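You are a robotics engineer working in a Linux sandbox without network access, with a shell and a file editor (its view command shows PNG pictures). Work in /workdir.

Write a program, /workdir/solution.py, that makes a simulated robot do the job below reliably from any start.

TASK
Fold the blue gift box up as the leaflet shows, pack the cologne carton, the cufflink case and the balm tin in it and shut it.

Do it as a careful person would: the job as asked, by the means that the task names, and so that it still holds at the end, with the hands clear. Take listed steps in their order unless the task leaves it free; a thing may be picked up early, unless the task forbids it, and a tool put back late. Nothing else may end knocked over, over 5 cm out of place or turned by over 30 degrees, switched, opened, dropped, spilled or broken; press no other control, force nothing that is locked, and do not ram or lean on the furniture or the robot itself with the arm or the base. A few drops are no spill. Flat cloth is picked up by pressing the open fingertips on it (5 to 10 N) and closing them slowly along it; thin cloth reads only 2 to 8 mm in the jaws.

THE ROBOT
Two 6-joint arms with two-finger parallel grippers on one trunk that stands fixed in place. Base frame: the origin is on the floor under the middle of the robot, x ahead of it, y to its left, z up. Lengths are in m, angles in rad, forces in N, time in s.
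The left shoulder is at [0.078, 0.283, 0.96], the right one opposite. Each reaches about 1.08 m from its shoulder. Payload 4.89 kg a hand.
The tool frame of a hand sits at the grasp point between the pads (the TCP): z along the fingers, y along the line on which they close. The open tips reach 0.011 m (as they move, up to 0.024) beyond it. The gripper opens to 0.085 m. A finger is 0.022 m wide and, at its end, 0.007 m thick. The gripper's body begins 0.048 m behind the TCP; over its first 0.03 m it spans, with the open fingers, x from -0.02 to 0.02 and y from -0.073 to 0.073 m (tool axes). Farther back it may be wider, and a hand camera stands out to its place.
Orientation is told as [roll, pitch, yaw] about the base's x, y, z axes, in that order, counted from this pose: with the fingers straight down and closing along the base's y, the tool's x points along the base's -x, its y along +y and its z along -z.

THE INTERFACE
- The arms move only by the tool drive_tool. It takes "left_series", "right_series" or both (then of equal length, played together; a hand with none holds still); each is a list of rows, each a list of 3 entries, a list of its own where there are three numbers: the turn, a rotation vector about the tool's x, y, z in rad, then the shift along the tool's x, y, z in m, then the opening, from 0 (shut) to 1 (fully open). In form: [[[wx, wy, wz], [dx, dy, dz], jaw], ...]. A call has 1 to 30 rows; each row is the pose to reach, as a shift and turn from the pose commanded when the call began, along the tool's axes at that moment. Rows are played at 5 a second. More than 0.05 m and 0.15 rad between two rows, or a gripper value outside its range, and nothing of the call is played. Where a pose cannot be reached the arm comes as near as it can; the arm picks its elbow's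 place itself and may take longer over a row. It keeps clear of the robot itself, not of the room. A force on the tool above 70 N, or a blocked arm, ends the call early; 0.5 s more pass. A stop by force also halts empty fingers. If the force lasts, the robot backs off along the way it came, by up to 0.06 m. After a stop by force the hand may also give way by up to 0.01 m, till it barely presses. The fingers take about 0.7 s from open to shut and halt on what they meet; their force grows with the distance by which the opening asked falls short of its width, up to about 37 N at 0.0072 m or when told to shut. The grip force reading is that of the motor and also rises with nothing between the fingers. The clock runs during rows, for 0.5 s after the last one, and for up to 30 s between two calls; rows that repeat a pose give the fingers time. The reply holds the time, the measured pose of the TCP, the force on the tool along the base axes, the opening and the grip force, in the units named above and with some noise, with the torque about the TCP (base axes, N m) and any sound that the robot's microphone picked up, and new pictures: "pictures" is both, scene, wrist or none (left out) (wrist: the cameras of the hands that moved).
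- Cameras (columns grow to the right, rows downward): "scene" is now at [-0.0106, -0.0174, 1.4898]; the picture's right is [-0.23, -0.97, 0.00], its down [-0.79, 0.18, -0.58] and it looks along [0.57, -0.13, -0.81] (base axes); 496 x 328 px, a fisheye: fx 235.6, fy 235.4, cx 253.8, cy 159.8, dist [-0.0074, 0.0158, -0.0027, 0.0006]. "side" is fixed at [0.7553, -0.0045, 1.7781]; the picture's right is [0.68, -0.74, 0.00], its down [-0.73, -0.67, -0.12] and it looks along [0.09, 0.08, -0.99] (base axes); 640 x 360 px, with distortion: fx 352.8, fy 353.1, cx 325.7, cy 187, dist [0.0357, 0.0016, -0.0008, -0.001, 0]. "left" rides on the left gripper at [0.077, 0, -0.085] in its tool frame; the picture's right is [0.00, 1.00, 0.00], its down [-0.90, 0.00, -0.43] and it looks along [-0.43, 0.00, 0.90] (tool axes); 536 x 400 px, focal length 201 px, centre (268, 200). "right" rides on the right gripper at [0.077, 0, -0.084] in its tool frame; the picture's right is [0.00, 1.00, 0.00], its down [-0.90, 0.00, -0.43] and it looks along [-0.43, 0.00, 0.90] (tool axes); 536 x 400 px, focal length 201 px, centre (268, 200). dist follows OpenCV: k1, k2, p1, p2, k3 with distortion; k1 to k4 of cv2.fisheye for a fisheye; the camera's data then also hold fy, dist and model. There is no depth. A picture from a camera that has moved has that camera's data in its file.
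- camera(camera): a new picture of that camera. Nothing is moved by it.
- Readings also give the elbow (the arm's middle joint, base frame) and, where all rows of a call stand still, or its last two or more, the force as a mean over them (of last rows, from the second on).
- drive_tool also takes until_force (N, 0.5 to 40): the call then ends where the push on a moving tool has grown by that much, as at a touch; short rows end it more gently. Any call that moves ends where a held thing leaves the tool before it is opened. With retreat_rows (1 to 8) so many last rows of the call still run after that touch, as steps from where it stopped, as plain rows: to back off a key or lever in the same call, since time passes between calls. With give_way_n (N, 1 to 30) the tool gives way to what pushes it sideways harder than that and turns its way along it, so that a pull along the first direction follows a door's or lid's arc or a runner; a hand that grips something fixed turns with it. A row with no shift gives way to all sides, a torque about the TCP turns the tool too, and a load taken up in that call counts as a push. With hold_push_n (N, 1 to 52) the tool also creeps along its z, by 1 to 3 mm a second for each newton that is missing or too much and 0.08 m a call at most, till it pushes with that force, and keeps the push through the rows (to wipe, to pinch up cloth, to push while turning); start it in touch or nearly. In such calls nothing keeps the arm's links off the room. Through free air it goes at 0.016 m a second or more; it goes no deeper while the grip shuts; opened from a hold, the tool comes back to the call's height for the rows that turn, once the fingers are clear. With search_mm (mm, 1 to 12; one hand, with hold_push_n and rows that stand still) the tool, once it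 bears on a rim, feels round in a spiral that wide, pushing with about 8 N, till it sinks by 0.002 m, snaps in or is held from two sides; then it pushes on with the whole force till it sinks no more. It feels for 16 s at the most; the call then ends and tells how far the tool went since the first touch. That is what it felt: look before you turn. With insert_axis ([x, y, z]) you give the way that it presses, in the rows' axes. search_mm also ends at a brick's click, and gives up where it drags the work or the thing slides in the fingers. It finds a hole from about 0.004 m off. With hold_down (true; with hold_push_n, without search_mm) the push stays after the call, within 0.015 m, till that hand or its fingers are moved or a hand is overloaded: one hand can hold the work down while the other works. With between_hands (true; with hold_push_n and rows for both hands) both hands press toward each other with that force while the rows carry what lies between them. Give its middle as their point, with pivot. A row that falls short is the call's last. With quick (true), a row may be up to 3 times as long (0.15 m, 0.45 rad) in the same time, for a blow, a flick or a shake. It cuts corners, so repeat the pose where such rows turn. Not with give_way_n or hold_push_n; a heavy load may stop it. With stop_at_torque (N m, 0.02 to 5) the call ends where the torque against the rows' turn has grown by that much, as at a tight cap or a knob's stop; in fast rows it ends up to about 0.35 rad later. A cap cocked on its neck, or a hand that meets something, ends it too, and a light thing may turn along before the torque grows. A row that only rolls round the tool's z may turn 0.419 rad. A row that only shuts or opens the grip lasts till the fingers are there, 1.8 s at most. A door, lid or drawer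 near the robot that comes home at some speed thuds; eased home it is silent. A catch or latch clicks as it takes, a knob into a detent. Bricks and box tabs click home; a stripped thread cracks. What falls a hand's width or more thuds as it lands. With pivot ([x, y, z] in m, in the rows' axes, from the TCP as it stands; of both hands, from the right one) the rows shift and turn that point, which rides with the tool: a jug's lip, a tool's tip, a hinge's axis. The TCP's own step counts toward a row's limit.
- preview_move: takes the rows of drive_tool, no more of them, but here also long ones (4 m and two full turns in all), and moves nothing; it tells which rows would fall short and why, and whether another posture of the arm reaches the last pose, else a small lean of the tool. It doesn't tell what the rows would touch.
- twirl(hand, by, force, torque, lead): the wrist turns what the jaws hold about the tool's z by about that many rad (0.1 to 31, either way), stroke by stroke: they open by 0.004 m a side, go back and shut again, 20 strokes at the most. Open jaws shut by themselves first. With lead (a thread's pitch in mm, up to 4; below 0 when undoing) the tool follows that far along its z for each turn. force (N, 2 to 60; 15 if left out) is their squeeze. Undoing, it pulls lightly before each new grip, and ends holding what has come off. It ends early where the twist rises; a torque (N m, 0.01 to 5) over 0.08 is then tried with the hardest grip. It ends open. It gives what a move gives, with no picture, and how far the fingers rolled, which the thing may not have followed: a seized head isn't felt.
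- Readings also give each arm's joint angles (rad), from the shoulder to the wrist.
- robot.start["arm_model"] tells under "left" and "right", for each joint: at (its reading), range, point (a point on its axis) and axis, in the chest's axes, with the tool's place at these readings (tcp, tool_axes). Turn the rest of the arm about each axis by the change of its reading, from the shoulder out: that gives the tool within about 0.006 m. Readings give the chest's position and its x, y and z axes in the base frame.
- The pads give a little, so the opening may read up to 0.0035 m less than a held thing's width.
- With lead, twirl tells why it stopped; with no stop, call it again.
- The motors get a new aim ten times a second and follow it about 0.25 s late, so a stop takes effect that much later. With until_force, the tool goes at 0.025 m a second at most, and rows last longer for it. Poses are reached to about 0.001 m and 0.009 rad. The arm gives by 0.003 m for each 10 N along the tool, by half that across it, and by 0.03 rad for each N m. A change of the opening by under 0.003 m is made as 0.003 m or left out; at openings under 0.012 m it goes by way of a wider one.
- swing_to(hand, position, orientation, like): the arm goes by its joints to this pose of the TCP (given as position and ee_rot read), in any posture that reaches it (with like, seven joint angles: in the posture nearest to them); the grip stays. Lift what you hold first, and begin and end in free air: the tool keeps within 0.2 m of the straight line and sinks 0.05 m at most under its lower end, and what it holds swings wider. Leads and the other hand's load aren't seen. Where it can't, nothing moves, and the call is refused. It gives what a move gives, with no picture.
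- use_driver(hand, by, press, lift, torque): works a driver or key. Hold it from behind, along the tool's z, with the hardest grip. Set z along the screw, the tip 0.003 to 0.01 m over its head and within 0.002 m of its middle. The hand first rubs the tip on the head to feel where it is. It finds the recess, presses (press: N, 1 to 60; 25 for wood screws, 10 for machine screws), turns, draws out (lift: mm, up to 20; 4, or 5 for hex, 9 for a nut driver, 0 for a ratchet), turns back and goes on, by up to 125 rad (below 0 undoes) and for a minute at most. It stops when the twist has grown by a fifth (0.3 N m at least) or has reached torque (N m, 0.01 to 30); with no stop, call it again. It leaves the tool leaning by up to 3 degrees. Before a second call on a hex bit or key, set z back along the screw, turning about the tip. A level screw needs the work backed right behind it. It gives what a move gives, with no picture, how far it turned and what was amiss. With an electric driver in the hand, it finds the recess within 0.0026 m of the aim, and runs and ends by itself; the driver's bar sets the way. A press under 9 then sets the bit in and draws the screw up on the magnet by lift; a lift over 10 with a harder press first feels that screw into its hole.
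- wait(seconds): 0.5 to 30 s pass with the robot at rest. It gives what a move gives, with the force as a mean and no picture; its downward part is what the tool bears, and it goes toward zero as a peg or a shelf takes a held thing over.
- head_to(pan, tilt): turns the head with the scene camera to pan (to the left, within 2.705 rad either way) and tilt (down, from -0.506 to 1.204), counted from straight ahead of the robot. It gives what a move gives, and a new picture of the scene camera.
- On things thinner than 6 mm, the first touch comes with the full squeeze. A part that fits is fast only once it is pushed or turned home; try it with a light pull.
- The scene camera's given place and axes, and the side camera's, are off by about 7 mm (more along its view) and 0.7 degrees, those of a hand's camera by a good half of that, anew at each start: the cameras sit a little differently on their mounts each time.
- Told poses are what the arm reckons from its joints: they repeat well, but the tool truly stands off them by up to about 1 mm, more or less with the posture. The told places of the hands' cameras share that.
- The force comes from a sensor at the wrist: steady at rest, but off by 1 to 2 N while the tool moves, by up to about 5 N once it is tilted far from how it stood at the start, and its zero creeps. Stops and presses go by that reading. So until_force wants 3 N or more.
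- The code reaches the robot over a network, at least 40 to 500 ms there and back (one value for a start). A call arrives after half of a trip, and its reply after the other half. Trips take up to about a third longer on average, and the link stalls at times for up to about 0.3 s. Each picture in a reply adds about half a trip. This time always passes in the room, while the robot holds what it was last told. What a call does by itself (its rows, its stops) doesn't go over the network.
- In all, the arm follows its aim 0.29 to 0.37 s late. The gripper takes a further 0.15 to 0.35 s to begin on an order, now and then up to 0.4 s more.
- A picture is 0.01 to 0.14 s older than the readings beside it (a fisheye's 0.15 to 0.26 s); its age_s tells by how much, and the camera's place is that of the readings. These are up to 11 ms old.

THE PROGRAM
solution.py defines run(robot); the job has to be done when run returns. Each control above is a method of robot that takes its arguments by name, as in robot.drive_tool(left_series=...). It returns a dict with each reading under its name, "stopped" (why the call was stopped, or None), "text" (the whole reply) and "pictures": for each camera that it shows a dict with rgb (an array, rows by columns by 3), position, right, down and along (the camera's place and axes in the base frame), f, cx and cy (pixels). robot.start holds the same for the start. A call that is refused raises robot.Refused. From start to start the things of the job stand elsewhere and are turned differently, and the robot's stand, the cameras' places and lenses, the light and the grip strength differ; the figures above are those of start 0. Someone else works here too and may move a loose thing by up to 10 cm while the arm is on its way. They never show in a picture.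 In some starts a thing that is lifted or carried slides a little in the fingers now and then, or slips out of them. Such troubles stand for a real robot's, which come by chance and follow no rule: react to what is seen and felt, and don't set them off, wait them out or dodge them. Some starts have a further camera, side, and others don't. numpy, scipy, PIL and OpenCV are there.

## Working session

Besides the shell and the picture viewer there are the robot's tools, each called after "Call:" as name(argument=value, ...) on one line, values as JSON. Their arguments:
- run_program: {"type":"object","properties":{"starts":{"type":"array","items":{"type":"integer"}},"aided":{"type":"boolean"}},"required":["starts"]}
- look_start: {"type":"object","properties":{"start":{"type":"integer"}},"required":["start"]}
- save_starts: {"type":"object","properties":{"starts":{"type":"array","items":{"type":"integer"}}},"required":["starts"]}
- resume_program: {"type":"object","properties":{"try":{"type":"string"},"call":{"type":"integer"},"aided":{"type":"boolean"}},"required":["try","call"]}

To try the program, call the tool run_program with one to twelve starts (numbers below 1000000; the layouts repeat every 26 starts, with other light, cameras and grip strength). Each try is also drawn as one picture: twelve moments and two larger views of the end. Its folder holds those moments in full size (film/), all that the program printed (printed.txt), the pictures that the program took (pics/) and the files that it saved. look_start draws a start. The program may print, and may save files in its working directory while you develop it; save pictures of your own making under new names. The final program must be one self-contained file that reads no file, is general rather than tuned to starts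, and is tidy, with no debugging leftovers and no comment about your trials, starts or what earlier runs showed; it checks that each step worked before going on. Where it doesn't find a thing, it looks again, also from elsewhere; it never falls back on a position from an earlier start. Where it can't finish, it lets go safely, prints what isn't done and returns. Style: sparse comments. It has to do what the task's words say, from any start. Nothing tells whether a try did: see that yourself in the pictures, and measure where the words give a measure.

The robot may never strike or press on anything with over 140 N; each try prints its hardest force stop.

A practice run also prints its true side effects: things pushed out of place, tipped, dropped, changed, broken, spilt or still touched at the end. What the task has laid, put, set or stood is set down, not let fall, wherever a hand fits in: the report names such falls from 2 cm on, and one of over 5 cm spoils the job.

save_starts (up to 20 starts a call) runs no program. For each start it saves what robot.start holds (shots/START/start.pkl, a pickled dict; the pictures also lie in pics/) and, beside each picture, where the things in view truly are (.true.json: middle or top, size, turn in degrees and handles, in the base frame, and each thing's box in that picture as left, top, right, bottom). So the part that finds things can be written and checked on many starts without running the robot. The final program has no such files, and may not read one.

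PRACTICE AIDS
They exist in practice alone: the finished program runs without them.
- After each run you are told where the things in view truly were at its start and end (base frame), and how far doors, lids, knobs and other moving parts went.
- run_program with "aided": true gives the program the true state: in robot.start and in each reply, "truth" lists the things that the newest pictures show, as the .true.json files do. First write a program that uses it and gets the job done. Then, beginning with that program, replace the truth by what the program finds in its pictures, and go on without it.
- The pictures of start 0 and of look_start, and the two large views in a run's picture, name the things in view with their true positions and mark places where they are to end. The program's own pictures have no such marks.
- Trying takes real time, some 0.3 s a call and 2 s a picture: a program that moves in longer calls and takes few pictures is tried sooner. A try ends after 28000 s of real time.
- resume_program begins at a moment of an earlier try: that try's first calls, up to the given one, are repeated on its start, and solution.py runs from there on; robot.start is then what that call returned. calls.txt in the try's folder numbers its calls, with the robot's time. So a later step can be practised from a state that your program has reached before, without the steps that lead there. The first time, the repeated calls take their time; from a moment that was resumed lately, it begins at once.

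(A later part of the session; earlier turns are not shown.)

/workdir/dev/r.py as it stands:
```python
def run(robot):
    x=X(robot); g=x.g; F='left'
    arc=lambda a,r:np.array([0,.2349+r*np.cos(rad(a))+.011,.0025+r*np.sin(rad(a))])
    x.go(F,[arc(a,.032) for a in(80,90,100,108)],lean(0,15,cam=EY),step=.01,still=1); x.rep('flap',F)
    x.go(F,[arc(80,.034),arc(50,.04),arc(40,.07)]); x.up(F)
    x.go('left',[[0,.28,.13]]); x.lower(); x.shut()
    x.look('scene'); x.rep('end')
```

```bash
cd /workdir
dev/odd 59; dev/lg 59_start36 190 | sed -n '/lock_front/,$p' | head -24
```

```text
== 059_start29 end 445 1110s real 1382 cpu 43
   !! 185 ['heard: click, click']
slide_box side-1 side1 ear-1-1 ear1-1 front lock_front ear-11 ear11 base wing-1 wing1 flap1 lower_tray ca-col ca-bal ca-cuf shut 
== 059_start31 end 449 1196s real 1468 cpu 38
   !! 192 ['heard: click, click']
ca-cuf side-1 side1 ear-1-1 ear1-1 front lock_front ear-11 ear11 base wing-1 wing1 flap1 lower_tray ca-col ca-bal ca-cuf shut 
== 059_start32 end 520 1280s real 1566 cpu 48
   !! 254 ['heard: click, click']
ca-cuf slide_box dr-col ca-bal side-1 side1 ear-1-1 ear1-1 front lock_front ear-11 ear11 base wing-1 wing1 flap1 lower_tray ca-col ca-bal ca-cuf shut 
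== 059_start34 end 497 1254s real 1529 cpu 49
   !! 230 ['heard: click, click']
slide_box slide_box slide_box ca-col side-1 side1 ear-1-1 ear1-1 front lock_front ear-11 ear11 base wing-1 wing1 flap1 lower_tray ca-col ca-bal ca-cuf shut 
== 059_start35 end 494 1317s real 1586 cpu 46
   !! 225 ['heard: click, click']
slide_box ca-bal dr-col side-1 side1 ear-1-1 ear1-1 front lock_front ear-11 ear11 base wing-1 wing1 flap1 lower_tray ca-col ca-bal ca-cuf shut 
== 059_start36 end 306 852s real 1071 cpu 42
  TROUBLE 246 ('the left hand was held up on its way',) 
  TROUBLE 266 ('the left hand was held up on its way',) 
  TROUBLE 286 ('the left hand was held up on its way',) 
  TROUBLE 306 ('the left hand was held up on its way',) 
FAILED at 306 Trouble('the left hand was held up on its way') 
ca-bal slide_box slide_box ca-col side-1 side1 ear-1-1 ear1-1 front lock_front lock_front lock_front lock_front 
== 059_start37 end 483 1339s real 1734 cpu 48
   !! 220 ['heard: click, click']
ca-cuf slide_box slide_box side-1 side1 ear-1-1 ear1-1 front lock_front ear-11 ear11 base wing-1 wing1 flap1 lower_tray ca-col ca-bal ca-cuf shut 
== 059_start39 end 464 1176s real 1452 cpu 46
   !! 198 ['heard: click, click']
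slide_box slide_box side-1 side1 ear-1-1 ear1-1 front lock_front ear-11 ear11 base wing-1 wing1 flap1 lower_tray ca-col ca-bal ca-cuf shut 
232 656s lock_front 
  TROUBLE 246 ('the left hand was held up on its way',) [('persist', 1176), ('fold_step', 1817), ('lock_front', 1737), ('follow', 1612), ('must', 245)]
  255 look_at_box 0.535 0.045 298 err(0.4 -0.5 0.4) fr=105/90 to=71/76 in=120/104 s-=90 e--=76/90 e-+=-23/-23 s+=91/91 e+-=74/90 e++=-30/-27 q0.81
255 720s lock_front 
  TROUBLE 266 ('the left hand was held up on its way',) [('persist', 1176), ('fold_step', 1817), ('lock_front', 1737), ('follow', 1612), ('must', 245)]
  275 look_at_box 0.537 0.045 298 err(0.3 -0.9 0.4) fr=89/90 to=77/78 in=112/101 s-=90 e--=85/90 e-+=-23/-23 s+=91/91 e+-=85/90 e++=-30/-27 q0.96
275 769s lock_front 
  TROUBLE 286 ('the left hand was held up on its way',) [('persist', 1176), ('fold_step', 1817), ('lock_front', 1737), ('follow', 1612), ('must', 245)]
  295 look_at_box 0.538 0.045 297 err(0.5 -0.6 0.6) fr=89/90 to=82/79 in=107/100 s-=90 e--=86/90 e-+=-23/-23 s+=91/90 e+-=86/90 e++=-30/-27 q0.95
295 818s lock_front 
  TROUBLE 306 ('the left hand was held up on its way',) [('persist', 1176), ('fold_step', 1817), ('lock_front', 1737), ('follow', 1612), ('must', 245)]
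FAILED at 306 Trouble('the left hand was held up on its way') [('fold_up', 1826), ('persist', 1176), ('fold_step', 1817), ('lock_front', 1737), ('follow', 1612), ('must', 245)]
end 306 852s real 1071 cpu 42
```

```bash
cd /workdir && ls && wc -l src/*.py | grep -v ' src/r.py' && dev/raw 59_start36 240 250
```

```text
__pycache__
dev
pics
runs
shots
solution.py
src
start0
v
   273 src/a_base.py
   159 src/b_box.py
   290 src/c_see.py
   315 src/d_plan.py
   292 src/e_job.py
   517 src/f_do.py
    10 src/g_run.py
     2 src/m.py
     5 src/t_low.py
    22 src/t_pre.py
    28 src/t_survey.py
   106 src/z_dev.py
  2023 total
240 d r [-41.8 30.6 4.7] [-3.6 -1.3 25.4] w0.0/30 [-42.2 -50.3 54.6] [0.4 -0.8 2.9] w48.8/0
241 d r [-41.7 30.8 4.7] [-4.6 -1.4 28.5] w0.0/30 [-42.1 -93.6 83.8] [0.6 0.6 -0.3] w48.4/0
242 d r [-41.5 30.8 4.7] [-4.3 -1. 28.4] w0.0/30 [-42.4 -47.2 40.5] [0.4 2. 3.1] w49.1/1
243 d r [-41.5 30.9 4.7] [-3.6 -1. 28.7] w0.0/30 [-42.5 -50.6 17.7] [-1.3 2.3 2.9] w49.1/2
244 d r [-41.3 30.6 4.7] [-3.4 -1.6 28.4] w0.0/30 [-41.7 -60.9 17.5] [0.8 -0.1 2.] w9.4/31
245 d l [61.1 -58. 73.5] [0.4 0. 0.7] w0.0/30 [-42.1 -60.1 17.8] [0.9 0.8 2.4] w9.4/31
246 d l [61.2 -58.1 71.2] [0.3 0.3 1.7] w0.0/30 [-42.1 -60.1 17.8] [1.4 0.4 2.9] w9.4/31
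247 d r [61.2 -58.1 71.3] [0.2 0.6 1.6] w0.0/30 [-42.2 -60.2 16.3] [0. 0.7 -0.1] w24.2/0
248 d l [61. -58.1 134.] [0.6 0.6 1.] w0.0/30 [-42.2 -60.2 16.2] [0.1 0.5 -0.1] w24.2/0
249 d r [61. -58.1 133.9] [0.7 0.7 0.9] w0.0/30 [-41.9 -60.6 70.9] [0.4 0.3 -0.3] w24.2/0
250 d l [61.1 -58.2 190.] [0.2 -0.2 0.9] w0.0/30 [-42. -60.7 70.8] [0.4 0.5 -0.2] w24.2/0
```

```bash
cd /workdir && cat src/a_base.py
```

```text
"""Folds the blue gift box as its leaflet shows, packs the three gifts and shuts the lid."""
import copy
import itertools

import cv2
import numpy as np
from scipy.optimize import least_squares, minimize
from scipy.spatial import cKDTree
from scipy.spatial.transform import Rotation

LEFT, RIGHT = HANDS = ('left', 'right')
OTHER = {LEFT: RIGHT, RIGHT: LEFT}
OUTWARD = {LEFT: 1, RIGHT: -1}
EX, EY, EZ = np.eye(3)
FULL_OPENING = .085
rad = np.radians


class Trouble(Exception):
    """A step did not go as it should."""


class NoRoom(Trouble):
    """A move was not begun."""


def rot(vector):
    return Rotation.from_rotvec(vector).as_matrix()


def unit(v):
    return v / np.maximum(np.linalg.norm(v, axis=-1, keepdims=True), 1e-9)


def sin(degrees):
    return np.sin(rad(degrees))


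def cos(degrees):
    return np.cos(rad(degrees))


def wrap(angle, period=2 * np.pi):
    return (angle + period / 2) % period - period / 2


def turned(xy, angle):
    x, y = np.moveaxis(np.asarray(xy, float), -1, 0)
    return np.stack([x * np.cos(angle) - y * np.sin(angle), x * np.sin(angle) + y * np.cos(angle)], -1)


# A place is [x, y, z, yaw]: a level frame, such as that of the box.
# A pose is [fingertip x, y, z, lean toward x, lean toward y, heading, opening].
# At heading 0 the hand's camera is on the -x side and the jaws close along y.

def pose(tip, lean=(0, 0), heading=0, opening=0.):
    return np.r_[tip, rad(lean), rad(heading), opening]


def points_at(place, points):
    points = np.asarray(points, float)
    return np.concatenate([turned(points[..., :2], place[3]), points[..., 2:]], -1) + place[:points.shape[-1]]


def points_in(place, points):
    points = np.asarray(points, float) - place[:np.shape(points)[-1]]
    return np.concatenate([turned(points[..., :2], -place[3]), points[..., 2:]], -1)


def poses_at(place, poses):
    poses = np.array(poses, float)
    poses[..., :3] = points_at(place, poses[..., :3])
    poses[..., 3:5] = turned(poses[..., 3:5], place[3])
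    poses[..., 5] += place[3]
    return poses


def shifted(at, by=0., opening=None):
    return np.r_[at[:3] + by, at[3:6], at[6] if opening is None else opening]


def tool_axes(poses):
    zero = np.zeros_like(poses[..., 0])
    tilt = rot(np.stack([-poses[..., 4], poses[..., 3], zero], -1))
    return tilt @ rot(np.stack([zero, zero, poses[..., 5]], -1)) * [-1, 1, -1]


def finger_reach(opening):
    return np.interp(opening / FULL_OPENING, [0, .25, .5, .75, 1], [.024, .0235, .0215, .0175, .011])


def tool_frame(poses):
    axes = tool_axes(poses)
    return poses[..., :3] - axes[..., 2] * finger_reach(poses[..., 6])[..., None], axes


def steps_through(keys, pace=.04):
    rows = [np.asarray(keys[0], float)]
    for key in keys[1:]:
        d = key - rows[-1]
        turn = np.linalg.norm(d[3:5]) + abs(d[5])
        count = int(max(1, np.ceil((np.linalg.norm(d[:3]) + .024 * turn) / pace - 1e-6), np.ceil(turn / .14)))
        rows += list(np.linspace(rows[-1], key, count + 1)[1:])
    return np.array(rows[1:])


def shoulder_of(hand):
    """Where the arm's first two axes cross."""
    return np.array([.06, .42 * OUTWARD[hand], .96])


class Arm:
    """An arm in its elbow-up posture, covered with balls."""
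    UPPER, FORE, OFFSET, WRIST, TOOL = .425, .392, .134, .1, .242
    LINKS = [(.055, 6), (.062, 3), (.042, 8), (.043, 4), (.043, 4), (.043, 2)]
    # x, y, z in the tool frame, radius, share of the opening added to y, share of the fingers' reach added to z
    HAND = np.array(
        [(0, 0, z, .041, 0, 0) for z in (-.085, -.115, -.145, -.18)]
        + [(.081, 0, -.095, .029, 0, 0), (.055, 0, -.12, .02, 0, 0), (-.042, 0, -.12, .02, 0, 0)]
        + [(0, s * y, z, r, s * wide, long) for y, z, r, wide, long in [
            (.047, -.066, .019, .125, 0), (.036, -.068, .017, .275, 1), (.016, -.05, .017, .5, 1),
            (.003, -.028, .011, .5, 1), (.002, -.01, .01, .5, 1)] for s in (-1, 1)])
    RADII = np.r_[np.repeat(*zip(*LINKS)), HAND[:, 3]]

    def __init__(self, hand, poses):
        poses = np.atleast_2d(poses)
        tcp, axes = tool_frame(poses)
        along = axes[..., 2]
        shoulder = shoulder_of(hand)
        flange = tcp - along * self.TOOL
        x, y, _ = (flange - shoulder).T
        pan = np.arctan2(y, x) + OUTWARD[hand] * np.arcsin(np.minimum(1, self.OFFSET / np.hypot(x, y)))
        out = np.c_[np.cos(pan), np.sin(pan), 0 * pan]
        side = np.cross(EZ, out)
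        inward = -OUTWARD[hand] * side
        pitch_axis = np.cross(along, side)
        bend = np.linalg.norm(pitch_axis, axis=1)
        pitch_axis = unit(pitch_axis)
        wrist = flange - self.WRIST * pitch_axis
        fore_end = wrist - .127 * inward
        u, v = ((fore_end - shoulder) * out).sum(1), fore_end[:, 2] - shoulder[2]
        span = np.hypot(u, v)
        lift = np.arctan2(v, u) + np.arccos(np.clip(
            (self.UPPER ** 2 + span ** 2 - self.FORE ** 2) / (2 * self.UPPER * span), -1, 1))
        elbow = shoulder + self.UPPER * (out * np.cos(lift)[:, None] + EZ * np.sin(lift)[:, None])
        roll = np.arctan2((np.cross(axes[..., 0], pitch_axis) * along).sum(1), -(axes[..., 0] * pitch_axis).sum(1))
        self.slack = np.min([self.UPPER + self.FORE - .008 - span, span - .25, (bend - .35) * .2,
                             (2.95 - abs(roll)) * .1, (3.2 - abs(poses[:, 5] - pan)) * .1], 0)
        links = [(shoulder + .138 * inward, elbow + .138 * inward), (elbow, elbow + .14 * inward),
                 (elbow, fore_end), (fore_end - .02 * inward, wrist), (wrist - .027 * pitch_axis, flange),
                 (flange - .02 * along, flange + .03 * along)]
        opening = poses[:, 6, None]
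        hand_balls = np.stack([self.HAND[:, 0] + 0 * opening, self.HAND[:, 1] + self.HAND[:, 4] * opening,
                               self.HAND[:, 2] + self.HAND[:, 5] * finger_reach(opening)], -1)
        self.balls = np.concatenate([np.linspace(a, b, n, axis=1) for (a, b), (_, n) in zip(links, self.LINKS)]
                                    + [tcp[:, None] + hand_balls @ axes.transpose(0, 2, 1)], 1)

    def gap_to_arm(self, other):
        a, b = self.balls, other.balls
        square = (a * a).sum(2)[:, :, None] + (b * b).sum(2)[:, None] - 2 * a @ b.transpose(0, 2, 1)
        return (np.sqrt(np.maximum(square, 0)) - self.RADII[:, None] - self.RADII).min((1, 2))

    def gap_to_things(self, things):
        if things is None:
            return np.ones(len(self.balls))
        return (things.query(self.balls, distance_upper_bound=.11)[0] - self.RADII).min(1).clip(max=.048)

    def gap_to_table(self, height):
        return (self.balls[:, :-4, 2] - self.RADII[:-4]).min(1) - height


class Rig:
    """Moves the hands through poses and keeps track of what they were last told."""

    def __init__(self, robot):
        self.robot = robot
        self.reading = robot.start
        self.pose = {}
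        self.obstacles = None
        self.clicks = 0
        for hand in HANDS:
            self.pose[hand] = self.measured(hand, min(FULL_OPENING, self.width(hand)))

    def width(self, hand):
        return self.reading[hand + '_grip_width']

    def force(self, hand):
        return np.array(self.reading.get(hand + '_mean force', self.reading[hand + '_contact_force']))

    def measured(self, hand, opening=None):
        opening = self.pose[hand][6] if opening is None else opening
        turn = Rotation.from_euler('xyz', self.reading[hand + '_ee_rot']).as_matrix()
        up = turn[:, 2]
        lean = unit(up[:2]) * np.arccos(min(1., up[2]))
        level = rot([lean[1], -lean[0], 0]) @ turn
        before = self.pose[hand][5] if hand in self.pose else 0
        heading = before + wrap(np.arctan2(level[1, 0], level[0, 0]) - before)
        return np.r_[self.reading[hand + '_position'] - up * finger_reach(opening), lean, heading, opening]

    def room(self, hand, rows):
        """The least margin of reach, to the other arm and to the obstacles over these poses."""
        arm = Arm(hand, rows)
        other = Arm(OTHER[hand], self.pose[OTHER[hand]])
        return np.min([arm.slack + .01, arm.gap_to_arm(other), arm.gap_to_things(self.obstacles)], 0)

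    def move(self, hand, *keys, pace=.04, still=0, **options):
        """Goes through the keys; False if the call was stopped before their end."""
        rows = steps_through([self.pose[hand], *keys], pace)
        room = self.room(hand, np.vstack([self.pose[hand], rows]))
        if room.min() < min(0, room[0]) - .004:
            raise Trouble(f'the {hand} arm has no room for its move')
        return self.play(hand, np.vstack([rows] + [rows[-1]] * still), **options)

    def play(self, hand, rows, least_width=-1., **options):
        """A stop for a lost load counts only if the jaws have closed below the least width: card sets it off too."""
        for _ in range(len(rows) // 10 + 10):
            part, rows = rows[:30], rows[30:]
            here, axes = tool_frame(self.pose[hand])
            tcps, turns = tool_frame(part)
            series = [[turn.tolist(), shift.tolist(), float(np.clip(opening / FULL_OPENING, 0, 1))]
                      for turn, shift, opening in
                      zip(Rotation.from_matrix(axes.T @ turns).as_rotvec(), (tcps - here) @ axes, part[:, 6])]
            self.note(self.robot.drive_tool(**{hand + '_series': series}, **options))
            self.pose[hand] = part[-1].copy()
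            now, load = self.measured(hand), np.linalg.norm(self.force(hand))
            off = now - self.pose[hand]
            if self.reading['stopped']:
                other, held = OTHER[hand], self.pose[OTHER[hand]]
                self.pose = {hand: now, other: self.measured(other)}
                if 'left the tool' not in self.reading['text'] or self.width(hand) < least_width:
                    return False
                if np.linalg.norm(held[:3] - self.pose[other][:3]) > .002:
                    self.play(other, np.array([held] * 2))
                nearest = np.linalg.norm(part[:, :3] - now[:3], axis=1).argmin()
                rows = np.vstack([steps_through([now, part[nearest]]), part[nearest + 1:], rows])
            elif np.linalg.norm(off[:3]) > .005 + .0008 * load or np.linalg.norm(off[3:6]) > .08:
                self.pose[hand] = now
                return False
            if not len(rows):
                return True
        return False

    def must(self, hand, *keys, **options):
        if not self.move(hand, *keys, **options):
            raise Trouble(f'the {hand} hand was held up on its way')

    def creep(self, hand, *keys, **options):
        """Goes slowly through the keys; False if it met something."""
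        return self.move(hand, *keys, pace=.005, until_force=8, **options)

    def feel(self, hand, way, force, limit, free=None):
        """Steps that way till the hand pushes with about that force; gives the push that it came to."""
        free = self.force(hand) if free is None else free
        while True:
            push = (free - self.force(hand)) @ way
            if push > .8 * force or limit < 1e-4:
                return push
            step = min(limit, max(.001, (force - max(push, 0)) * .0003))
            self.must(hand, shifted(self.pose[hand], way * step), still=2)
            limit -= step

    def settle(self, hand):
        """In free air, takes the measured pose for the commanded one if they have drifted apart."""
        off = self.measured(hand) - self.pose[hand]
        if np.linalg.norm(off[:3]) > .0015 or np.linalg.norm(off[3:6]) > .015:
            self.pose[hand] += off

    def wait(self, seconds):
        self.note(self.robot.wait(seconds=seconds))

    def note(self, reading):
        self.reading = reading
        self.clicks += sum(line.count('click') for line in reading['text'].split('\n') if line.startswith('heard'))
```

```bash
cd /workdir && cat src/d_plan.py
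```

```text
# The ways of doing each step, in the box's frame: y runs from the front wall to the lid.
FRONT, REAR = 'front', 'rear'
FACE = .011
HOVER = .1


def hands_for(place):
    return {FRONT: RIGHT, REAR: LEFT} if np.cos(place[3]) > 0 else {FRONT: LEFT, REAR: RIGHT}


def in_room(place, poses):
    """Poses of the box's frame in the base frame, with the cameras kept toward the robot."""
    poses = np.array(poses, float)
    if np.cos(place[3]) <= 0:
        poses[..., 5] = np.pi - poses[..., 5]
    poses = poses_at(place, poses)
    poses[..., 5] = wrap(poses[..., 5])
    return poses


def raised(at, height):
    return np.r_[at[:2], max(at[2], height), at[3:]]


def pinning(x, y, lean, height=CARD):
    return pose([x, y, height + .007 * abs(sin(lean))], (0, lean))


class Way:
    """One hand works along a path while the other holds still; later they may stand in further pairs of poses."""
    hover = HOVER

    def __init__(self, worker, path, holder=None, later=()):
        self.worker, self.helper = worker, FRONT if worker == REAR else REAR
        self.path, self.holder = np.array(path), holder
        self.stands = [(at, holder) for at in (*path, raised(path[0], self.hover))] + list(later)

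    def margins(self, places, obstacles):
        """For each place of the box, the least room that the arms have."""
        margins = np.empty(len(places))
        for chosen in (np.cos(places[:, 3]) > 0, np.cos(places[:, 3]) <= 0):
            if not chosen.any():
                continue
            hands = hands_for(places[chosen][0])
            path, holder = zip(*self.stands)
            arm = Arm(hands[self.worker], np.vstack([in_room(place, path) for place in places[chosen]]))
            room = [arm.slack + .01, arm.gap_to_things(obstacles)]
            if self.holder is not None:
                other = Arm(hands[self.helper], np.vstack([in_room(place, holder) for place in places[chosen]]))
                room += [other.slack + .01, other.gap_to_things(obstacles), 6 * (arm.gap_to_arm(other) + .004)]
            margins[chosen] = np.min(room, 0).reshape(-1, len(path)).min(1)
        return margins


class Fold(Way):
    """The flat of the fingers lifts a panel by its edge, then pushes it over."""
    SPREAD, HEAD_START = .016, .005

    def __init__(self, worker, holder, hinge, inward, length, push, top, enough, heading=0, aside=0., lean=0, hover=HOVER):
        self.length, self.push, self.top, self.enough = length, push, top, enough
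        self.hinge, self.inward = np.r_[hinge, HINGE], np.asarray(inward, float)
        self.heading, self.aside, self.lean, self.hover = heading, aside, lean, hover
        self.lift = 44 if length < .06 else 38
        self.start = self.on_edge(0, length + .009)
        super().__init__(worker, [self.start, self.under(45), self.under(70), self.beyond(top)], holder,
                         [(raised(self.leaving(top), hover), holder)])

    def rocked(self, at, inward, side, roll, swing):
        """Rolled onto the fingertip on that side, and swung so that the other fingertip leads."""
        along, span = side * np.cross(EZ, inward), self.SPREAD + .014
        tilt = roll * self.HEAD_START / span
        rise = span / 2 * (EZ * np.sin(tilt) + along * (1 - np.cos(tilt)))
        return at + np.r_[rise, along[:2] * tilt, side * swing * rad(5), 0]

    def on_edge(self, angle, radius):
        tip = self.hinge - self.inward * (radius * cos(angle) + FACE) + EZ * (radius * sin(angle) - HINGE)
        return pose(tip, heading=self.heading)

    def under(self, angle):
        at = self.on_edge(angle, self.length - .001)
        at[2] = max(.002, at[2] - (.008 + .07 * self.length) * np.interp(angle, [20, 80], [1.5, .9]))
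        return at

    def beyond(self, angle):
        if self.length > .06:
            return self.under(angle)
        at = shifted(self.on_edge(angle, self.length - .012),
                     (EZ * (1 - cos(angle)) - self.inward * sin(angle)) * HINGE + EY * self.aside)
        at[4] = rad(self.lean)
        return at

    def leaving(self, top):
        return shifted(self.beyond(.4 * top), -self.inward * .02)


def side_ways(s):
    return [Fold(FRONT, pinning(-s * .015, 0, lean), (s * SIDE_X, 0), -s * EX, .053, 12, 157, 84,
                 aside=-.04, lean=-10) for lean in (35, 45)]


def front_ways():
    return [Fold(FRONT, pinning(0, .025, lean), (0, -WALL_Y), EY, .111, 9, 90, 33, 90) for lean in (35, 45)]


def back_ways():
    return [Fold(FRONT, pinning(0, .1, 40), (0, WALL_Y), EY, .1295, 9, 92, 33, 90)]


def wing_ways(s):
    fold = (s * WING_X, .192), -s * EX, .0448, 13, 160, 90
    return [Fold(REAR, pinning(-s * .03, .17, -22), *fold, aside=.005, lean=20, hover=.15),
            Fold(FRONT, pinning(-s * .03, .195, 35), *fold, aside=-.005, lean=-20, hover=.15)]


def flap_ways():
    return [Fold(REAR, pinning(0, .16, -22), (0, FLAP_Y), -EY, .0446, 15, 100, 48, heading, lean=10, hover=.15)
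            for heading in (-90, 90)]


class Sweep(Way):
    """The shut fingers swing an ear round the end of its side wall, then set that wall upright again."""
    top, enough = 160, 78

    def __init__(self, worker, holder, s, end):
        self.s, self.end = s, end
        self.nudge = [pose([s * (SIDE_X + FACE + x), end * y, .02]) for x, y in ((.025, .075), (.022, .045), (0, .045))]
        super().__init__(worker, [*(self.at(angle) for angle in (-45, 45, 90, 125, self.top)), self.nudge[1]], holder)

    def at(self, angle, side=88):
        along = self.end * EY * cos(angle) - self.s * EX * sin(angle)
        out = self.end * EY * sin(angle) + self.s * EX * cos(angle)
        height = np.interp(angle, [90, 130], [.02, .011])
        hinge = np.array([self.s * (SIDE_X + .04 * cos(np.clip(side, 85, 90))), self.end * EAR_Y, height])
        return pose(hinge + .042 * along + HINGE * out + np.clip(3 * out, -1, 1) * [FACE, .007, 0])


def ear_ways(s, end):
    if end < 0:
        return [Sweep(FRONT, pinning(0, .05, lean), s, end) for lean in (35, 45)]
    return [Sweep(REAR, pinning(0, -.054, -lean, .0562), s, end) for lean in (20, 30)]


class Roll(Way):
    """The rear finger rolls the inner wall over and the jaws pinch the double wall; the other hand presses it home."""
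    OPENING, LEAN = .048, 30
    hover = .12

    def __init__(self, s):
        self.x = s * .042
        self.rise = [self.rear_tip(-.069 - .097 * cos(a), .097 * sin(a)) for a in range(40, 91, 10)]
        self.over = [self.rear_tip(-WALL_Y + .0405 * sin(a), .0547 + .0405 * cos(a) - .002 * sin(a))
                     for a in range(10, 91, 10)]
        self.curled = [shifted(self.over[5], [0, -back, back / 8]) for back in (.055, .03, 0)]
        self.down = [self.rear_tip(-.0235, z, lean) for z, lean in ((.04, self.LEAN), (.028, 20), (.016, 0))]
        self.shut = [shifted(self.pinch(opening), EY * (opening / 4 - .003)) for opening in (.04, .032, .024, .016)]
        self.press = pose([-s * .061, -.059, .063], (-s * 40, 5))
        self.across = [pinning(self.x, .029, 35, .07), pose([-s * .061, .01, .08], (-s * 40, 20)),
                       shifted(self.press, EZ * .01)]
        super().__init__(FRONT, [self.rear_tip(-.173, .06), self.rise[-1], self.over[4], self.down[-1]],
                         pinning(self.x, .029, 35), [(self.pinch(), at) for at in (*self.across, self.press)])

    def rear_tip(self, y, z, lean=LEAN):
        half = self.OPENING / 2 + .0035
        return pose([self.x, y - half * cos(lean), z - half * sin(lean)], (0, -lean), opening=self.OPENING)

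    def pinch(self, opening=0., height=.016):
        return pose([self.x, -EAR_Y, height], opening=opening)


def astride(tilt, opening=.051):
    """The open jaws over the front wall of the tilted tray."""
    return pose([0, WALL_Y - .125 * cos(tilt) + .0465 * sin(tilt), .125 * sin(tilt) + .0545 * cos(tilt) - .0185],
                opening=opening)


class Shut(Way):
    """The rear hand brings the lid over; the front hand backs the box, then steers the flap inside."""
    hover = .19

    def __init__(self):
        self.stop = self.corner(-.0655, .05, 35)
        self.guide = [self.corner(y, z, 10) for y, z in
                      ((-.1, .078), (-.08, .078), (-.074, .072), (-.066, .067), (-.058, .063), (-.05, .061))]
        self.clear = self.corner(-.15, .1, 10)
        super().__init__(REAR, [self.behind(44), self.behind(90), *map(self.on_lid, (0, 30, 59))], self.stop,
                         [(self.on_lid(75), self.guide[-1]), (self.on_lid(92), self.clear)])

    @staticmethod
    def corner(y, z, lean):
        return pose([0, y - FACE * cos(lean), z - FACE * sin(lean)], (0, -lean), 90)

    @staticmethod
    def behind(angle):
        return pose([0, WALL_Y + .172 * cos(angle) + FACE + HINGE, .172 * sin(angle) - .018], heading=-90)

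    @staticmethod
    def on_lid(angle, radius=.06):
        lean = np.interp(angle, [0, 10, 75, 90], [18, 10, 10, -3])
        return pose([0, .0635 - radius * sin(angle) + FACE * cos(lean), .0547 + radius * cos(angle) - FACE * sin(lean)],
                    (0, lean), -90)


LOOKOUTS = {FRONT: pose([.04, -.12, .21]), REAR: pose([.04, .15, .21])}
STEPS = {
    **{('side', s): side_ways(s) for s in (-1, 1)}, **{('ear', s, -1): ear_ways(s, -1) for s in (-1, 1)},
    'front': front_ways(), 'inner': [Roll(1), Roll(-1)], **{('ear', s, 1): ear_ways(s, 1) for s in (-1, 1)},
    'base': back_ways(), **{('wing', s): wing_ways(s) for s in (-1, 1)}, 'flap': flap_ways(),
    'tray': [Way(FRONT, [astride(46), astride(0)])], 'lid': [Shut()]}


def at_places(places, points):
    return turned(np.asarray(points)[:, :2], places[:, 3:]) + places[:, None, :2]


class Layout:
    """Where the box and the gifts can lie so that the arms have room for what is still to do."""
    SUPPORTS = np.array(rectangle(-SIDE_X, SIDE_X, -WALL_Y, WALL_Y) + [(-.03, .19), (.03, .19)])
    MIDDLE = np.array([[0, .05]])

    def __init__(self, table, leaflet, box):
        self.table, self.box = table, box
        self.obstacles = cKDTree(leaflet.cloud())
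        self.leaflet = cKDTree(leaflet.cloud()[:, :2])

    def footprint(self, steps):
        """What the box and the working fingers cover, in the box's frame."""
        points = [self.box.cloud(np.zeros(4), spacing=.005)[:, :2]]
        for way in (STEPS[name][0] for name in steps):
            tips = way.path[way.path[:, 2] < .035, :2]
            points += [tips + corner for corner in rectangle(-.013, .013, -.013, .013)]
        return np.unique(np.round(np.vstack(points) / .002), axis=0) * .002

    def gaps(self, gift, places, footprint):
        outline = turned(gift.cloud()[:, :2] - places[:, None, :2], -places[:, 3:])
        return cKDTree(footprint).query(outline, distance_upper_bound=.02)[0].min(1).clip(max=.02)

    def swept(self, gift, route):
        gaps = self.gaps(gift, route, self.footprint([]))
        return gaps.min() < min(.012, max(.003, gaps[0] - .002))

    def clearance(self, places, footprint):
        outline = footprint[cv2.convexHull(footprint.astype(np.float32), returnPoints=False)[:, 0]]
        outline = np.vstack([outline, (outline + np.roll(outline, 1, 0)) / 2])
        return self.leaflet.query(at_places(places, outline), distance_upper_bound=.1)[0].min(1)

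    def margins(self, places, steps, least=-.01):
        margins = np.minimum(self.table.depth(at_places(places, self.SUPPORTS)).min(1) - .005, .03)
        left = margins > least
        margins[left] = np.minimum(margins[left], self.clearance(places[left], self.footprint(steps)) - .005)
        for ways in [STEPS[name] for name in steps] + [[Way(role, [at])] for role, at in LOOKOUTS.items()]:
            left = margins > least
            if left.any():
                best = np.max([way.margins(places[left], self.obstacles) for way in ways], 0)
                margins[left] = np.minimum(margins[left], best)
        return margins

    def best_place(self, steps, gifts):
        here, footprint = self.box.place, self.footprint(steps)
        place, least = here, -.01
        for half, cell, turns in ((.33, .03, np.arange(-180, 180, 12)), (.03, .01, np.arange(-8, 9, 4))):
            spots = grid_about(place, half, cell).reshape(-1, 3)
            places = np.vstack([np.c_[spots, np.full(len(spots), place[3] + turn)] for turn in rad(turns)] + [here])
            places = places[self.table.depth(at_places(places, self.SUPPORTS)).min(1) > .01]
            places = places[self.clearance(places, footprint) > .005]
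            if not len(places):
                raise Trouble('there is no room on the table to fold the box')
            travel = np.linalg.norm((at_places(places, self.MIDDLE) - at_places(here[None], self.MIDDLE))[:, 0], axis=1)
            cost = .015 * travel + .005 * abs(wrap(places[:, 3] - here[3])) + .002 * (travel > 1e-6)
            for gift in gifts:
                cost += (self.gaps(gift, places, footprint) < .012) * (.02 if out_of_reach(gift.place)[0] else .003)
            scores = np.full(len(places), -1.)
            for batch in np.array_split(cost.argsort(), len(places) // 100 + 1):
                least = max(least, scores.max() + cost[batch[0]])
                if least < .03:
                    scores[batch] = self.margins(places[batch], steps, least) - cost[batch]
            place, least = places[scores.argmax()], -.01
        return place

    def route(self, goal, gifts):
        """Places through which the box can slide to the goal, bowed out where it has to be."""
        here, footprint = self.box.place, self.footprint([])
        share = np.linspace(0, 1, 25)[:, None]
        yaws = here[3] + share * wrap(goal[3] - here[3])
        start, end = at_places(np.array([here, goal]), self.MIDDLE)[:, 0]
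        routes = []
        for bow in [np.zeros(2), *(turned([size, 0], way) for size in (.03, .06, .1) for way in rad(range(0, 360, 45)))]:
            middles = start + (end - start) * share + 4 * share * (1 - share) * bow
            places = np.c_[middles - turned(self.MIDDLE, yaws[:, 0]), np.full(len(share), here[2]), yaws]
            clearance = self.clearance(places, footprint)
            if clearance.min() > min(.025, clearance[[0, -1]].min() - .001) and self.table.depth(middles).min() > .05:
                swept = sum(self.swept(gift, places) * (5 if out_of_reach(gift.place)[0] else 1) for gift in gifts)
                routes.append((swept + 8 * np.linalg.norm(bow), places))
        if not routes:
            raise Trouble('the box cannot be slid to where there is room to fold it')
        return min(routes, key=lambda each: each[0])[1]

    def free_spots(self, gift, taken, hands, farthest):
        """Spots where the gift can wait clear of the taken points; near ones in easy reach come first."""
        spots = grid_about(np.r_[gift.place[:2], self.box.place[2]], .45, .015).reshape(-1, 3)
        size = np.hypot(gift.length, 0 if gift.round else gift.width) / 2
        depth, beyond = self.table.depth(spots), out_of_reach(spots, hands)
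        way = np.linalg.norm(spots - gift.place[:3], axis=1)
        gap = np.minimum(cKDTree(taken).query(spots[:, :2])[0], self.leaflet.query(spots[:, :2])[0] - .06) - size
        cost = way - 3 * gap.clip(max=.04) - 3 * depth.clip(max=.08) + 4 * beyond + .2 * (beyond > 0)
        fine = (depth > size + .015) & (gap > .012) & (beyond <= farthest) & (way > .02)
        return spots[fine][cost[fine].argsort()]


def out_of_reach(spots, hands=HANDS):
    """By how much these spots on the table lie beyond the easy reach of a hand that points straight down."""
    spots = np.atleast_2d(spots)
    poses = np.c_[spots[:, :3], np.zeros((len(spots), 4))]
    return np.min([.015 - Arm(hand, poses).slack for hand in hands], 0).clip(0)
```

```bash
cd /workdir && cat src/e_job.py src/g_run.py
```

```text
class Worker:
    """Knows the table and what is on it, looks at it and gets the hands about."""

    def __init__(self, robot):
        self.robot, self.rig = robot, Rig(robot)
        self.cameras = {name: Camera() for name in ('scene', *HANDS)}
        self.box, self.leaflet = Box(), Leaflet()
        self.gifts = [Gift('cologne carton', 'cream and green', (.088, .032, .023), paint=(0, 1, .5)),
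                      Gift('balm tin', 'green', (.049, .049, .02), round_=True),
                      Gift('cufflink case', 'red', (.05, .04, .022))]
        self.table = self.layout = None

    @property
    def level(self):
        return self.box.place[2]

    def here(self, poses):
        return in_room(self.box.place, poses)

    def view(self, camera):
        view = View(self.cameras[camera], self.robot.camera(camera=camera)['pictures'][camera], self.rig.pose)
        return view.without(self.leaflet) if self.layout else view

    def head_view(self, pan, tilt=.82):
        self.rig.note(self.robot.head_to(pan=float(pan), tilt=tilt))
        return self.view('scene')

    def clutter(self, without=None):
        return np.vstack([thing.cloud() for thing in (self.box, *self.gifts)
                          if thing is not without and thing.place is not None])

    def aside(self, hand):
        return pose([.38, .58 * OUTWARD[hand], self.level + .36])

    @staticmethod
    def rise(hand, at, height):
        """Poses straight up from this one, drawn in toward the shoulder where the reach ends."""
        rows = np.linspace(at, raised(at, height), int(max(0, height - at[2]) / .03) + 2)
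        slack = Arm(hand, rows).slack
        rows[:, :2] += 1.3 * (min(.004, slack[0]) - slack).clip(0)[:, None] * unit(shoulder_of(hand)[:2] - at[:2])
        return rows

    def way_to(self, hand, target, least):
        here, clutter = self.rig.pose[hand], cKDTree(self.clutter())
        for margin, height, shift in itertools.product((.008, .001), self.level + np.arange(least, .42, .03),
                                                       (0, EY * OUTWARD[hand] * .12, -EX * .12)):
            up, down = self.rise(hand, here, height), self.rise(hand, target, height)[::-1]
            across = steps_through([up[-1], shifted((up[-1] + down[0]) / 2, shift), down[0]])
            rows = np.vstack([up, up[-1], across, down, target])
            room = self.rig.room(hand, rows)
            if (room.min() > min(margin, room[0] - .002, room[-1] - .002) and room[-1] > -.002
                    and Arm(hand, across).gap_to_things(clutter).min() > .015):
                return np.insert(rows[1:-1], -1, rows[-3:].mean(0), 0)
        return None

    def go(self, hand, target, least=.06):
        """Up, across and warily down; False if the arms are in each other's way."""
        rig = self.rig
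        rig.settle(hand)
        way = self.way_to(hand, target, least)
        if way is None:
            return False
        high = np.flatnonzero(way[:, 2] > self.level + .055)[-1] + 1
        there = rig.move(hand, *way[:high]) and (high == len(way) or rig.creep(hand, *way[high:]))
        if not there and rig.reading['stopped']:
            raise Trouble(f"something is in the {hand} hand's way")
        return there

    def travel(self, hand, target, least=.06):
        """The other hand makes way if it has to."""
        for movers in ((), (OTHER[hand],), (hand, OTHER[hand])):
            for each in movers:
                if not np.allclose(self.rig.pose[each], self.aside(each), atol=.02):
                    self.go(each, self.aside(each))
            if self.go(hand, target, least):
                return
        raise Trouble(f'the {hand} arm finds no free way')

    def both_to(self, targets):
        """First the hand that the other one hinders less."""
        order = sorted(targets, key=lambda hand: self.way_to(hand, targets[hand], .06) is None)
        for hand in order + order:
            if not np.allclose(self.rig.pose[hand], targets[hand], atol=.003):
                self.travel(hand, targets[hand])
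        if not all(np.allclose(self.rig.pose[hand], targets[hand], atol=.003) for hand in order):
            raise Trouble("the arms are in each other's way")

    def viewpoint(self, hand, spot, distance, heading=0, floor=0., opening=0.):
        """A pose from which this hand's camera has the spot in view, leaning no more than it must."""
        toward = unit(shoulder_of(hand)[:2] - spot[:2])
        for lean in range(0, 55, 5):
            at = pose(spot[:3], toward * lean, heading, opening)
            axes = tool_axes(at)
            at[:3] -= axes[:, 2] * (distance - .109) + axes[:, 0] * (.077 - .15 * distance)
            at = raised(at, self.level + floor)
            arm = Arm(hand, at)
            if arm.slack[0] > .015 and arm.gap_to_things(self.rig.obstacles)[0] > .025 and (
                    arm.gap_to_things(cKDTree(self.clutter()))[0] > .02 and arm.gap_to_table(self.level)[0] > .03):
                return at
        return None

    def overview(self, back=0.):
        """Pictures of the whole work place from high up, two by each hand."""
        views = []
        middle = points_at(self.box.place, [0, .05, 0])
        for hand in HANDS:
            s = OUTWARD[hand]
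            for heading, off in ((0, [-.03, .07 * s, 0]), (-90 * s, [.04, .03 * s, 0])):
                at = self.viewpoint(hand, middle + off - EX * back, .42 + back, heading, floor=.31)
                if at is not None:
                    self.travel(hand, at, .31)
                    views.append(self.view(hand))
            self.travel(hand, self.aside(hand), .31)
        return views

    def draw_back(self):
        """Lets go and lifts the hands as far clear as they have room to."""
        rig = self.rig
        for hand in HANDS:
            rig.pose[hand] = rig.measured(hand)
            if rig.width(hand) > rig.pose[hand][6] + .003:
                rig.play(hand, np.array([shifted(rig.pose[hand], opening=rig.width(hand) + .015)] * 4))
        for hand in HANDS * 2 if self.box.place is not None else ():
            if rig.pose[hand][2] < self.level + .18:
                rows = self.rise(hand, rig.pose[hand], self.level + .19)
                room = rig.room(hand, rows)
                rig.play(hand, rows[1:np.r_[room > min(0, room[0]) - .004, False].argmin()])

    def persist(self, step, *arguments, tries=4, panels=None):
        """Does the step; after trouble it draws back, looks at these panels and begins the step anew."""
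        for attempt in range(tries):
            try:
                if attempt:
                    self.draw_back()
                if attempt and panels is not None:
                    self.look_at_box(*panels)
                return step(*arguments)
            except Trouble:
                if attempt == tries - 1:
                    raise

    def survey(self):
        rig, box, self.layout = self.rig, self.box, None
        seen = find_blank(box, [View(self.cameras['scene'], self.robot.start['pictures']['scene'], rig.pose)])
        for hand in HANDS:
            rig.must(hand, *self.rise(hand, rig.pose[hand], self.level + .36))
        for hand in HANDS:
            self.travel(hand, self.aside(hand), .36)
        for pan in [np.arctan2(box.place[1] + .08, box.place[0]) if seen else .3, 0, .6, -.6]:
            head = self.head_view(pan)
            if find_blank(box, [head]):
                break
        else:
            raise Trouble('the flat box is not to be seen')
        views = [head]
        for back in (0, .08):
            views += self.overview(back)
            wrist = views[1:]
            for view in wrist:
                view.learn_colours(box.cloud())
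            box.place = search(box, wrist[-4:], box.place, .14, box.place[3] + rad(np.arange(-40, 41, 2)), .006)[0]
            for view in wrist:
                view.learn_colours(box.cloud())
            fit(box, wrist, height=True, reaches=(14, 8))
            if (fit(box, wrist, height=True, cameras=[self.cameras[hand] for hand in HANDS]) > .8
                    and find_leaflet(self.leaflet, views, box.place)):
                break
        else:
            raise Trouble('the flat box and its leaflet cannot be made out')
        bare = [view.without(self.leaflet) for view in views]
        self.table = Table(bare, box)
        rig.obstacles = cKDTree(self.leaflet.cloud())
        for gift in self.gifts:
            self.locate(gift, bare, box.place, .6)
        self.feel_level()
        if fit(box, wrist, cameras=[self.cameras[hand] for hand in HANDS], reaches=(4, 2)) < .8:
            raise Trouble('the table is not where the pictures showed it')
        fit(box, [head], cameras=[self.cameras['scene']], reaches=(5, 2), still=True)
        self.leaflet.place[2] = self.level
        fit(self.leaflet, views, reaches=(5, 3))
        self.layout = Layout(self.table, self.leaflet, box)
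        rig.obstacles = self.layout.obstacles
        for gift in self.gifts:
            if not self.locate(gift, bare, box.place, .6):
                self.look_at(gift)
        corners = box.prisms()
        self.look_at_box()
        if abs(box.prisms() - corners).max() > .012:
            raise Trouble('the flat box does not lie still')

    def feel_level(self):
        """Touches the flat box to learn the height of the table."""
        rig = self.rig
        spots = [pose(points_at(self.box.place, [x, y, .022])) for x in (0, -.06, .06) for y in (0, .09, .18)]
        hand, at = max(itertools.product(HANDS, spots), key=lambda each: min(
            self.own_room(*each), self.table.depth(each[1][:3]) - .02))
        self.travel(hand, at)
        rig.creep(hand, shifted(at, -EZ * .04))
        rig.must(hand, shifted(rig.pose[hand], EZ * .003), still=2)
        if rig.feel(hand, -EZ, 4, .01) < 2:
            raise Trouble('there is no table under the box')
        self.box.place[2] = rig.measured(hand)[2] - CARD
        rig.must(hand, at)

    def own_room(self, hand, poses):
        arm = Arm(hand, poses)
        return min(arm.slack.min() + .01, arm.gap_to_things(self.rig.obstacles).min())

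    def locate(self, gift, views, centre, half):
        """Takes the gift's place from these pictures if they show it well."""
        before, size = gift.place, gift.size
        yaws = rad(np.arange(0, 1 if gift.round else 180, 10))
        place = np.r_[centre[:2], self.level, 0]
        place, score = search(gift, views, place, half, yaws, .005, lambda spots: self.table.depth(spots) > -.01,
                              gift.colour.split()[0])
        place = search(gift, views, place, .025, yaws, .003)[0]
        tries = []
        if score > .35:
            drop = cast(self.box.prisms(), place[:3] + EZ * .01, -EZ[None])[0][0]
            place[2] += CARD * (drop < .01)
            for lay, turn in gift.lays():
                gift.lay(lay)
                gift.place = place + [0, 0, 0, turn]
                quality = fit(gift, views, reaches=(7, 4, 2))
                tries.append((quality - .15 * (lay != size), lay, gift.place))
        quality, lay, place = max(tries, key=lambda each: each[0], default=(0, size, before))
        gift.lay(lay if quality > .5 else size)
        gift.place = place if quality > .5 else before
        return quality > .5

    def look_at(self, gift):
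        """Finds the gift from close by, or failing that from farther off and then from close by."""
        misses = 0 if gift.place is not None else 2
        for _ in range(8):
            expected = gift.place
            if misses % 3 == 2:
                views = self.overview(.02 * (misses - 2))
                views.append(self.head_view(np.arctan2(self.box.place[1], self.box.place[0])))
                found = self.locate(gift, views, self.box.place, .7)
            else:
                distance, half = ((.2 + .01 * misses, .12), (.33, .3))[misses % 3]
                found = self.locate(gift, self.close_views(expected, distance), expected, half)
                if found and distance < .3 and np.linalg.norm(gift.place[:2] - expected[:2]) < .04:
                    return
            misses += 3 - misses % 3 if found else 1 if gift.place is not None else 3
        raise Trouble(f'the {gift.name} is not to be found')

    def close_views(self, spot, distance):
        options = [(hand, self.viewpoint(hand, spot, distance + more)) for more in (0, .05, .1) for hand in HANDS]
        options = [(hand, at) for hand, at in options if at is not None]
        if not options:
            return []
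        hand, at = min(options, key=lambda each: each[1][2] + .2 * np.hypot(*each[1][3:5])
                       + .05 * np.linalg.norm(each[1][:3] - self.rig.pose[each[0]][:3]))
        self.travel(hand, at)
        return [self.view(hand)]

    def look_at_box(self, *panels):
        """Measures the box's place and its creases; those named may stand at any angle."""
        box = self.box
        for rise in (0, .07, .13):
            hands = hands_for(box.place)
            targets = {hands[role]: self.here(shifted(at, EZ * rise)) for role, at in LOOKOUTS.items()}
            if min(self.own_room(*each) for each in targets.items()) > .005:
                self.both_to(targets)
                views = [self.view(hand) for hand in HANDS]
            else:
                views = self.overview(rise / 2)
            before = box.place.copy(), dict(box.angles)
            for half, turns in ((0, 0), (.15, 40), (.3, 180)):
                box.place, box.angles = before[0].copy(), dict(before[1])
                for _ in range(2 if half else 0):
                    box.place = search(box, views, box.place, half, box.place[3] + rad(np.arange(-turns, turns, 4)), .006)[0]
                fit(box, views, reaches=(10, 4))
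                for panel in panels:
                    scan(box, views, panel)
                if fit(box, views, self.loose(panels), reaches=(5, 3, 2)) > .72:
                    for gift in self.gifts:
                        if not self.holds(gift):
                            self.locate(gift, views, gift.place, .13)
                    return
            box.place, box.angles = before
        raise Trouble('the box cannot be made out')

    def loose(self, panels):
        return [name for name, angle in self.box.angles.items() if abs(angle) > 3 or name in panels]

    def holds(self, gift):
        x, y, _ = points_in(self.box.place, gift.place[:3])
        return abs(x) < SIDE_X and abs(y) < WALL_Y and self.box.angles['inner'] > 45


def run(robot):
    job = Job(robot)
    try:
        job.do()
        print('The box is folded, packed and shut.')
    except (Trouble, robot.Refused) as trouble:
        print(f'Not done: {", ".join(job.to_do)} ({trouble}).')
    job.draw_back()
```

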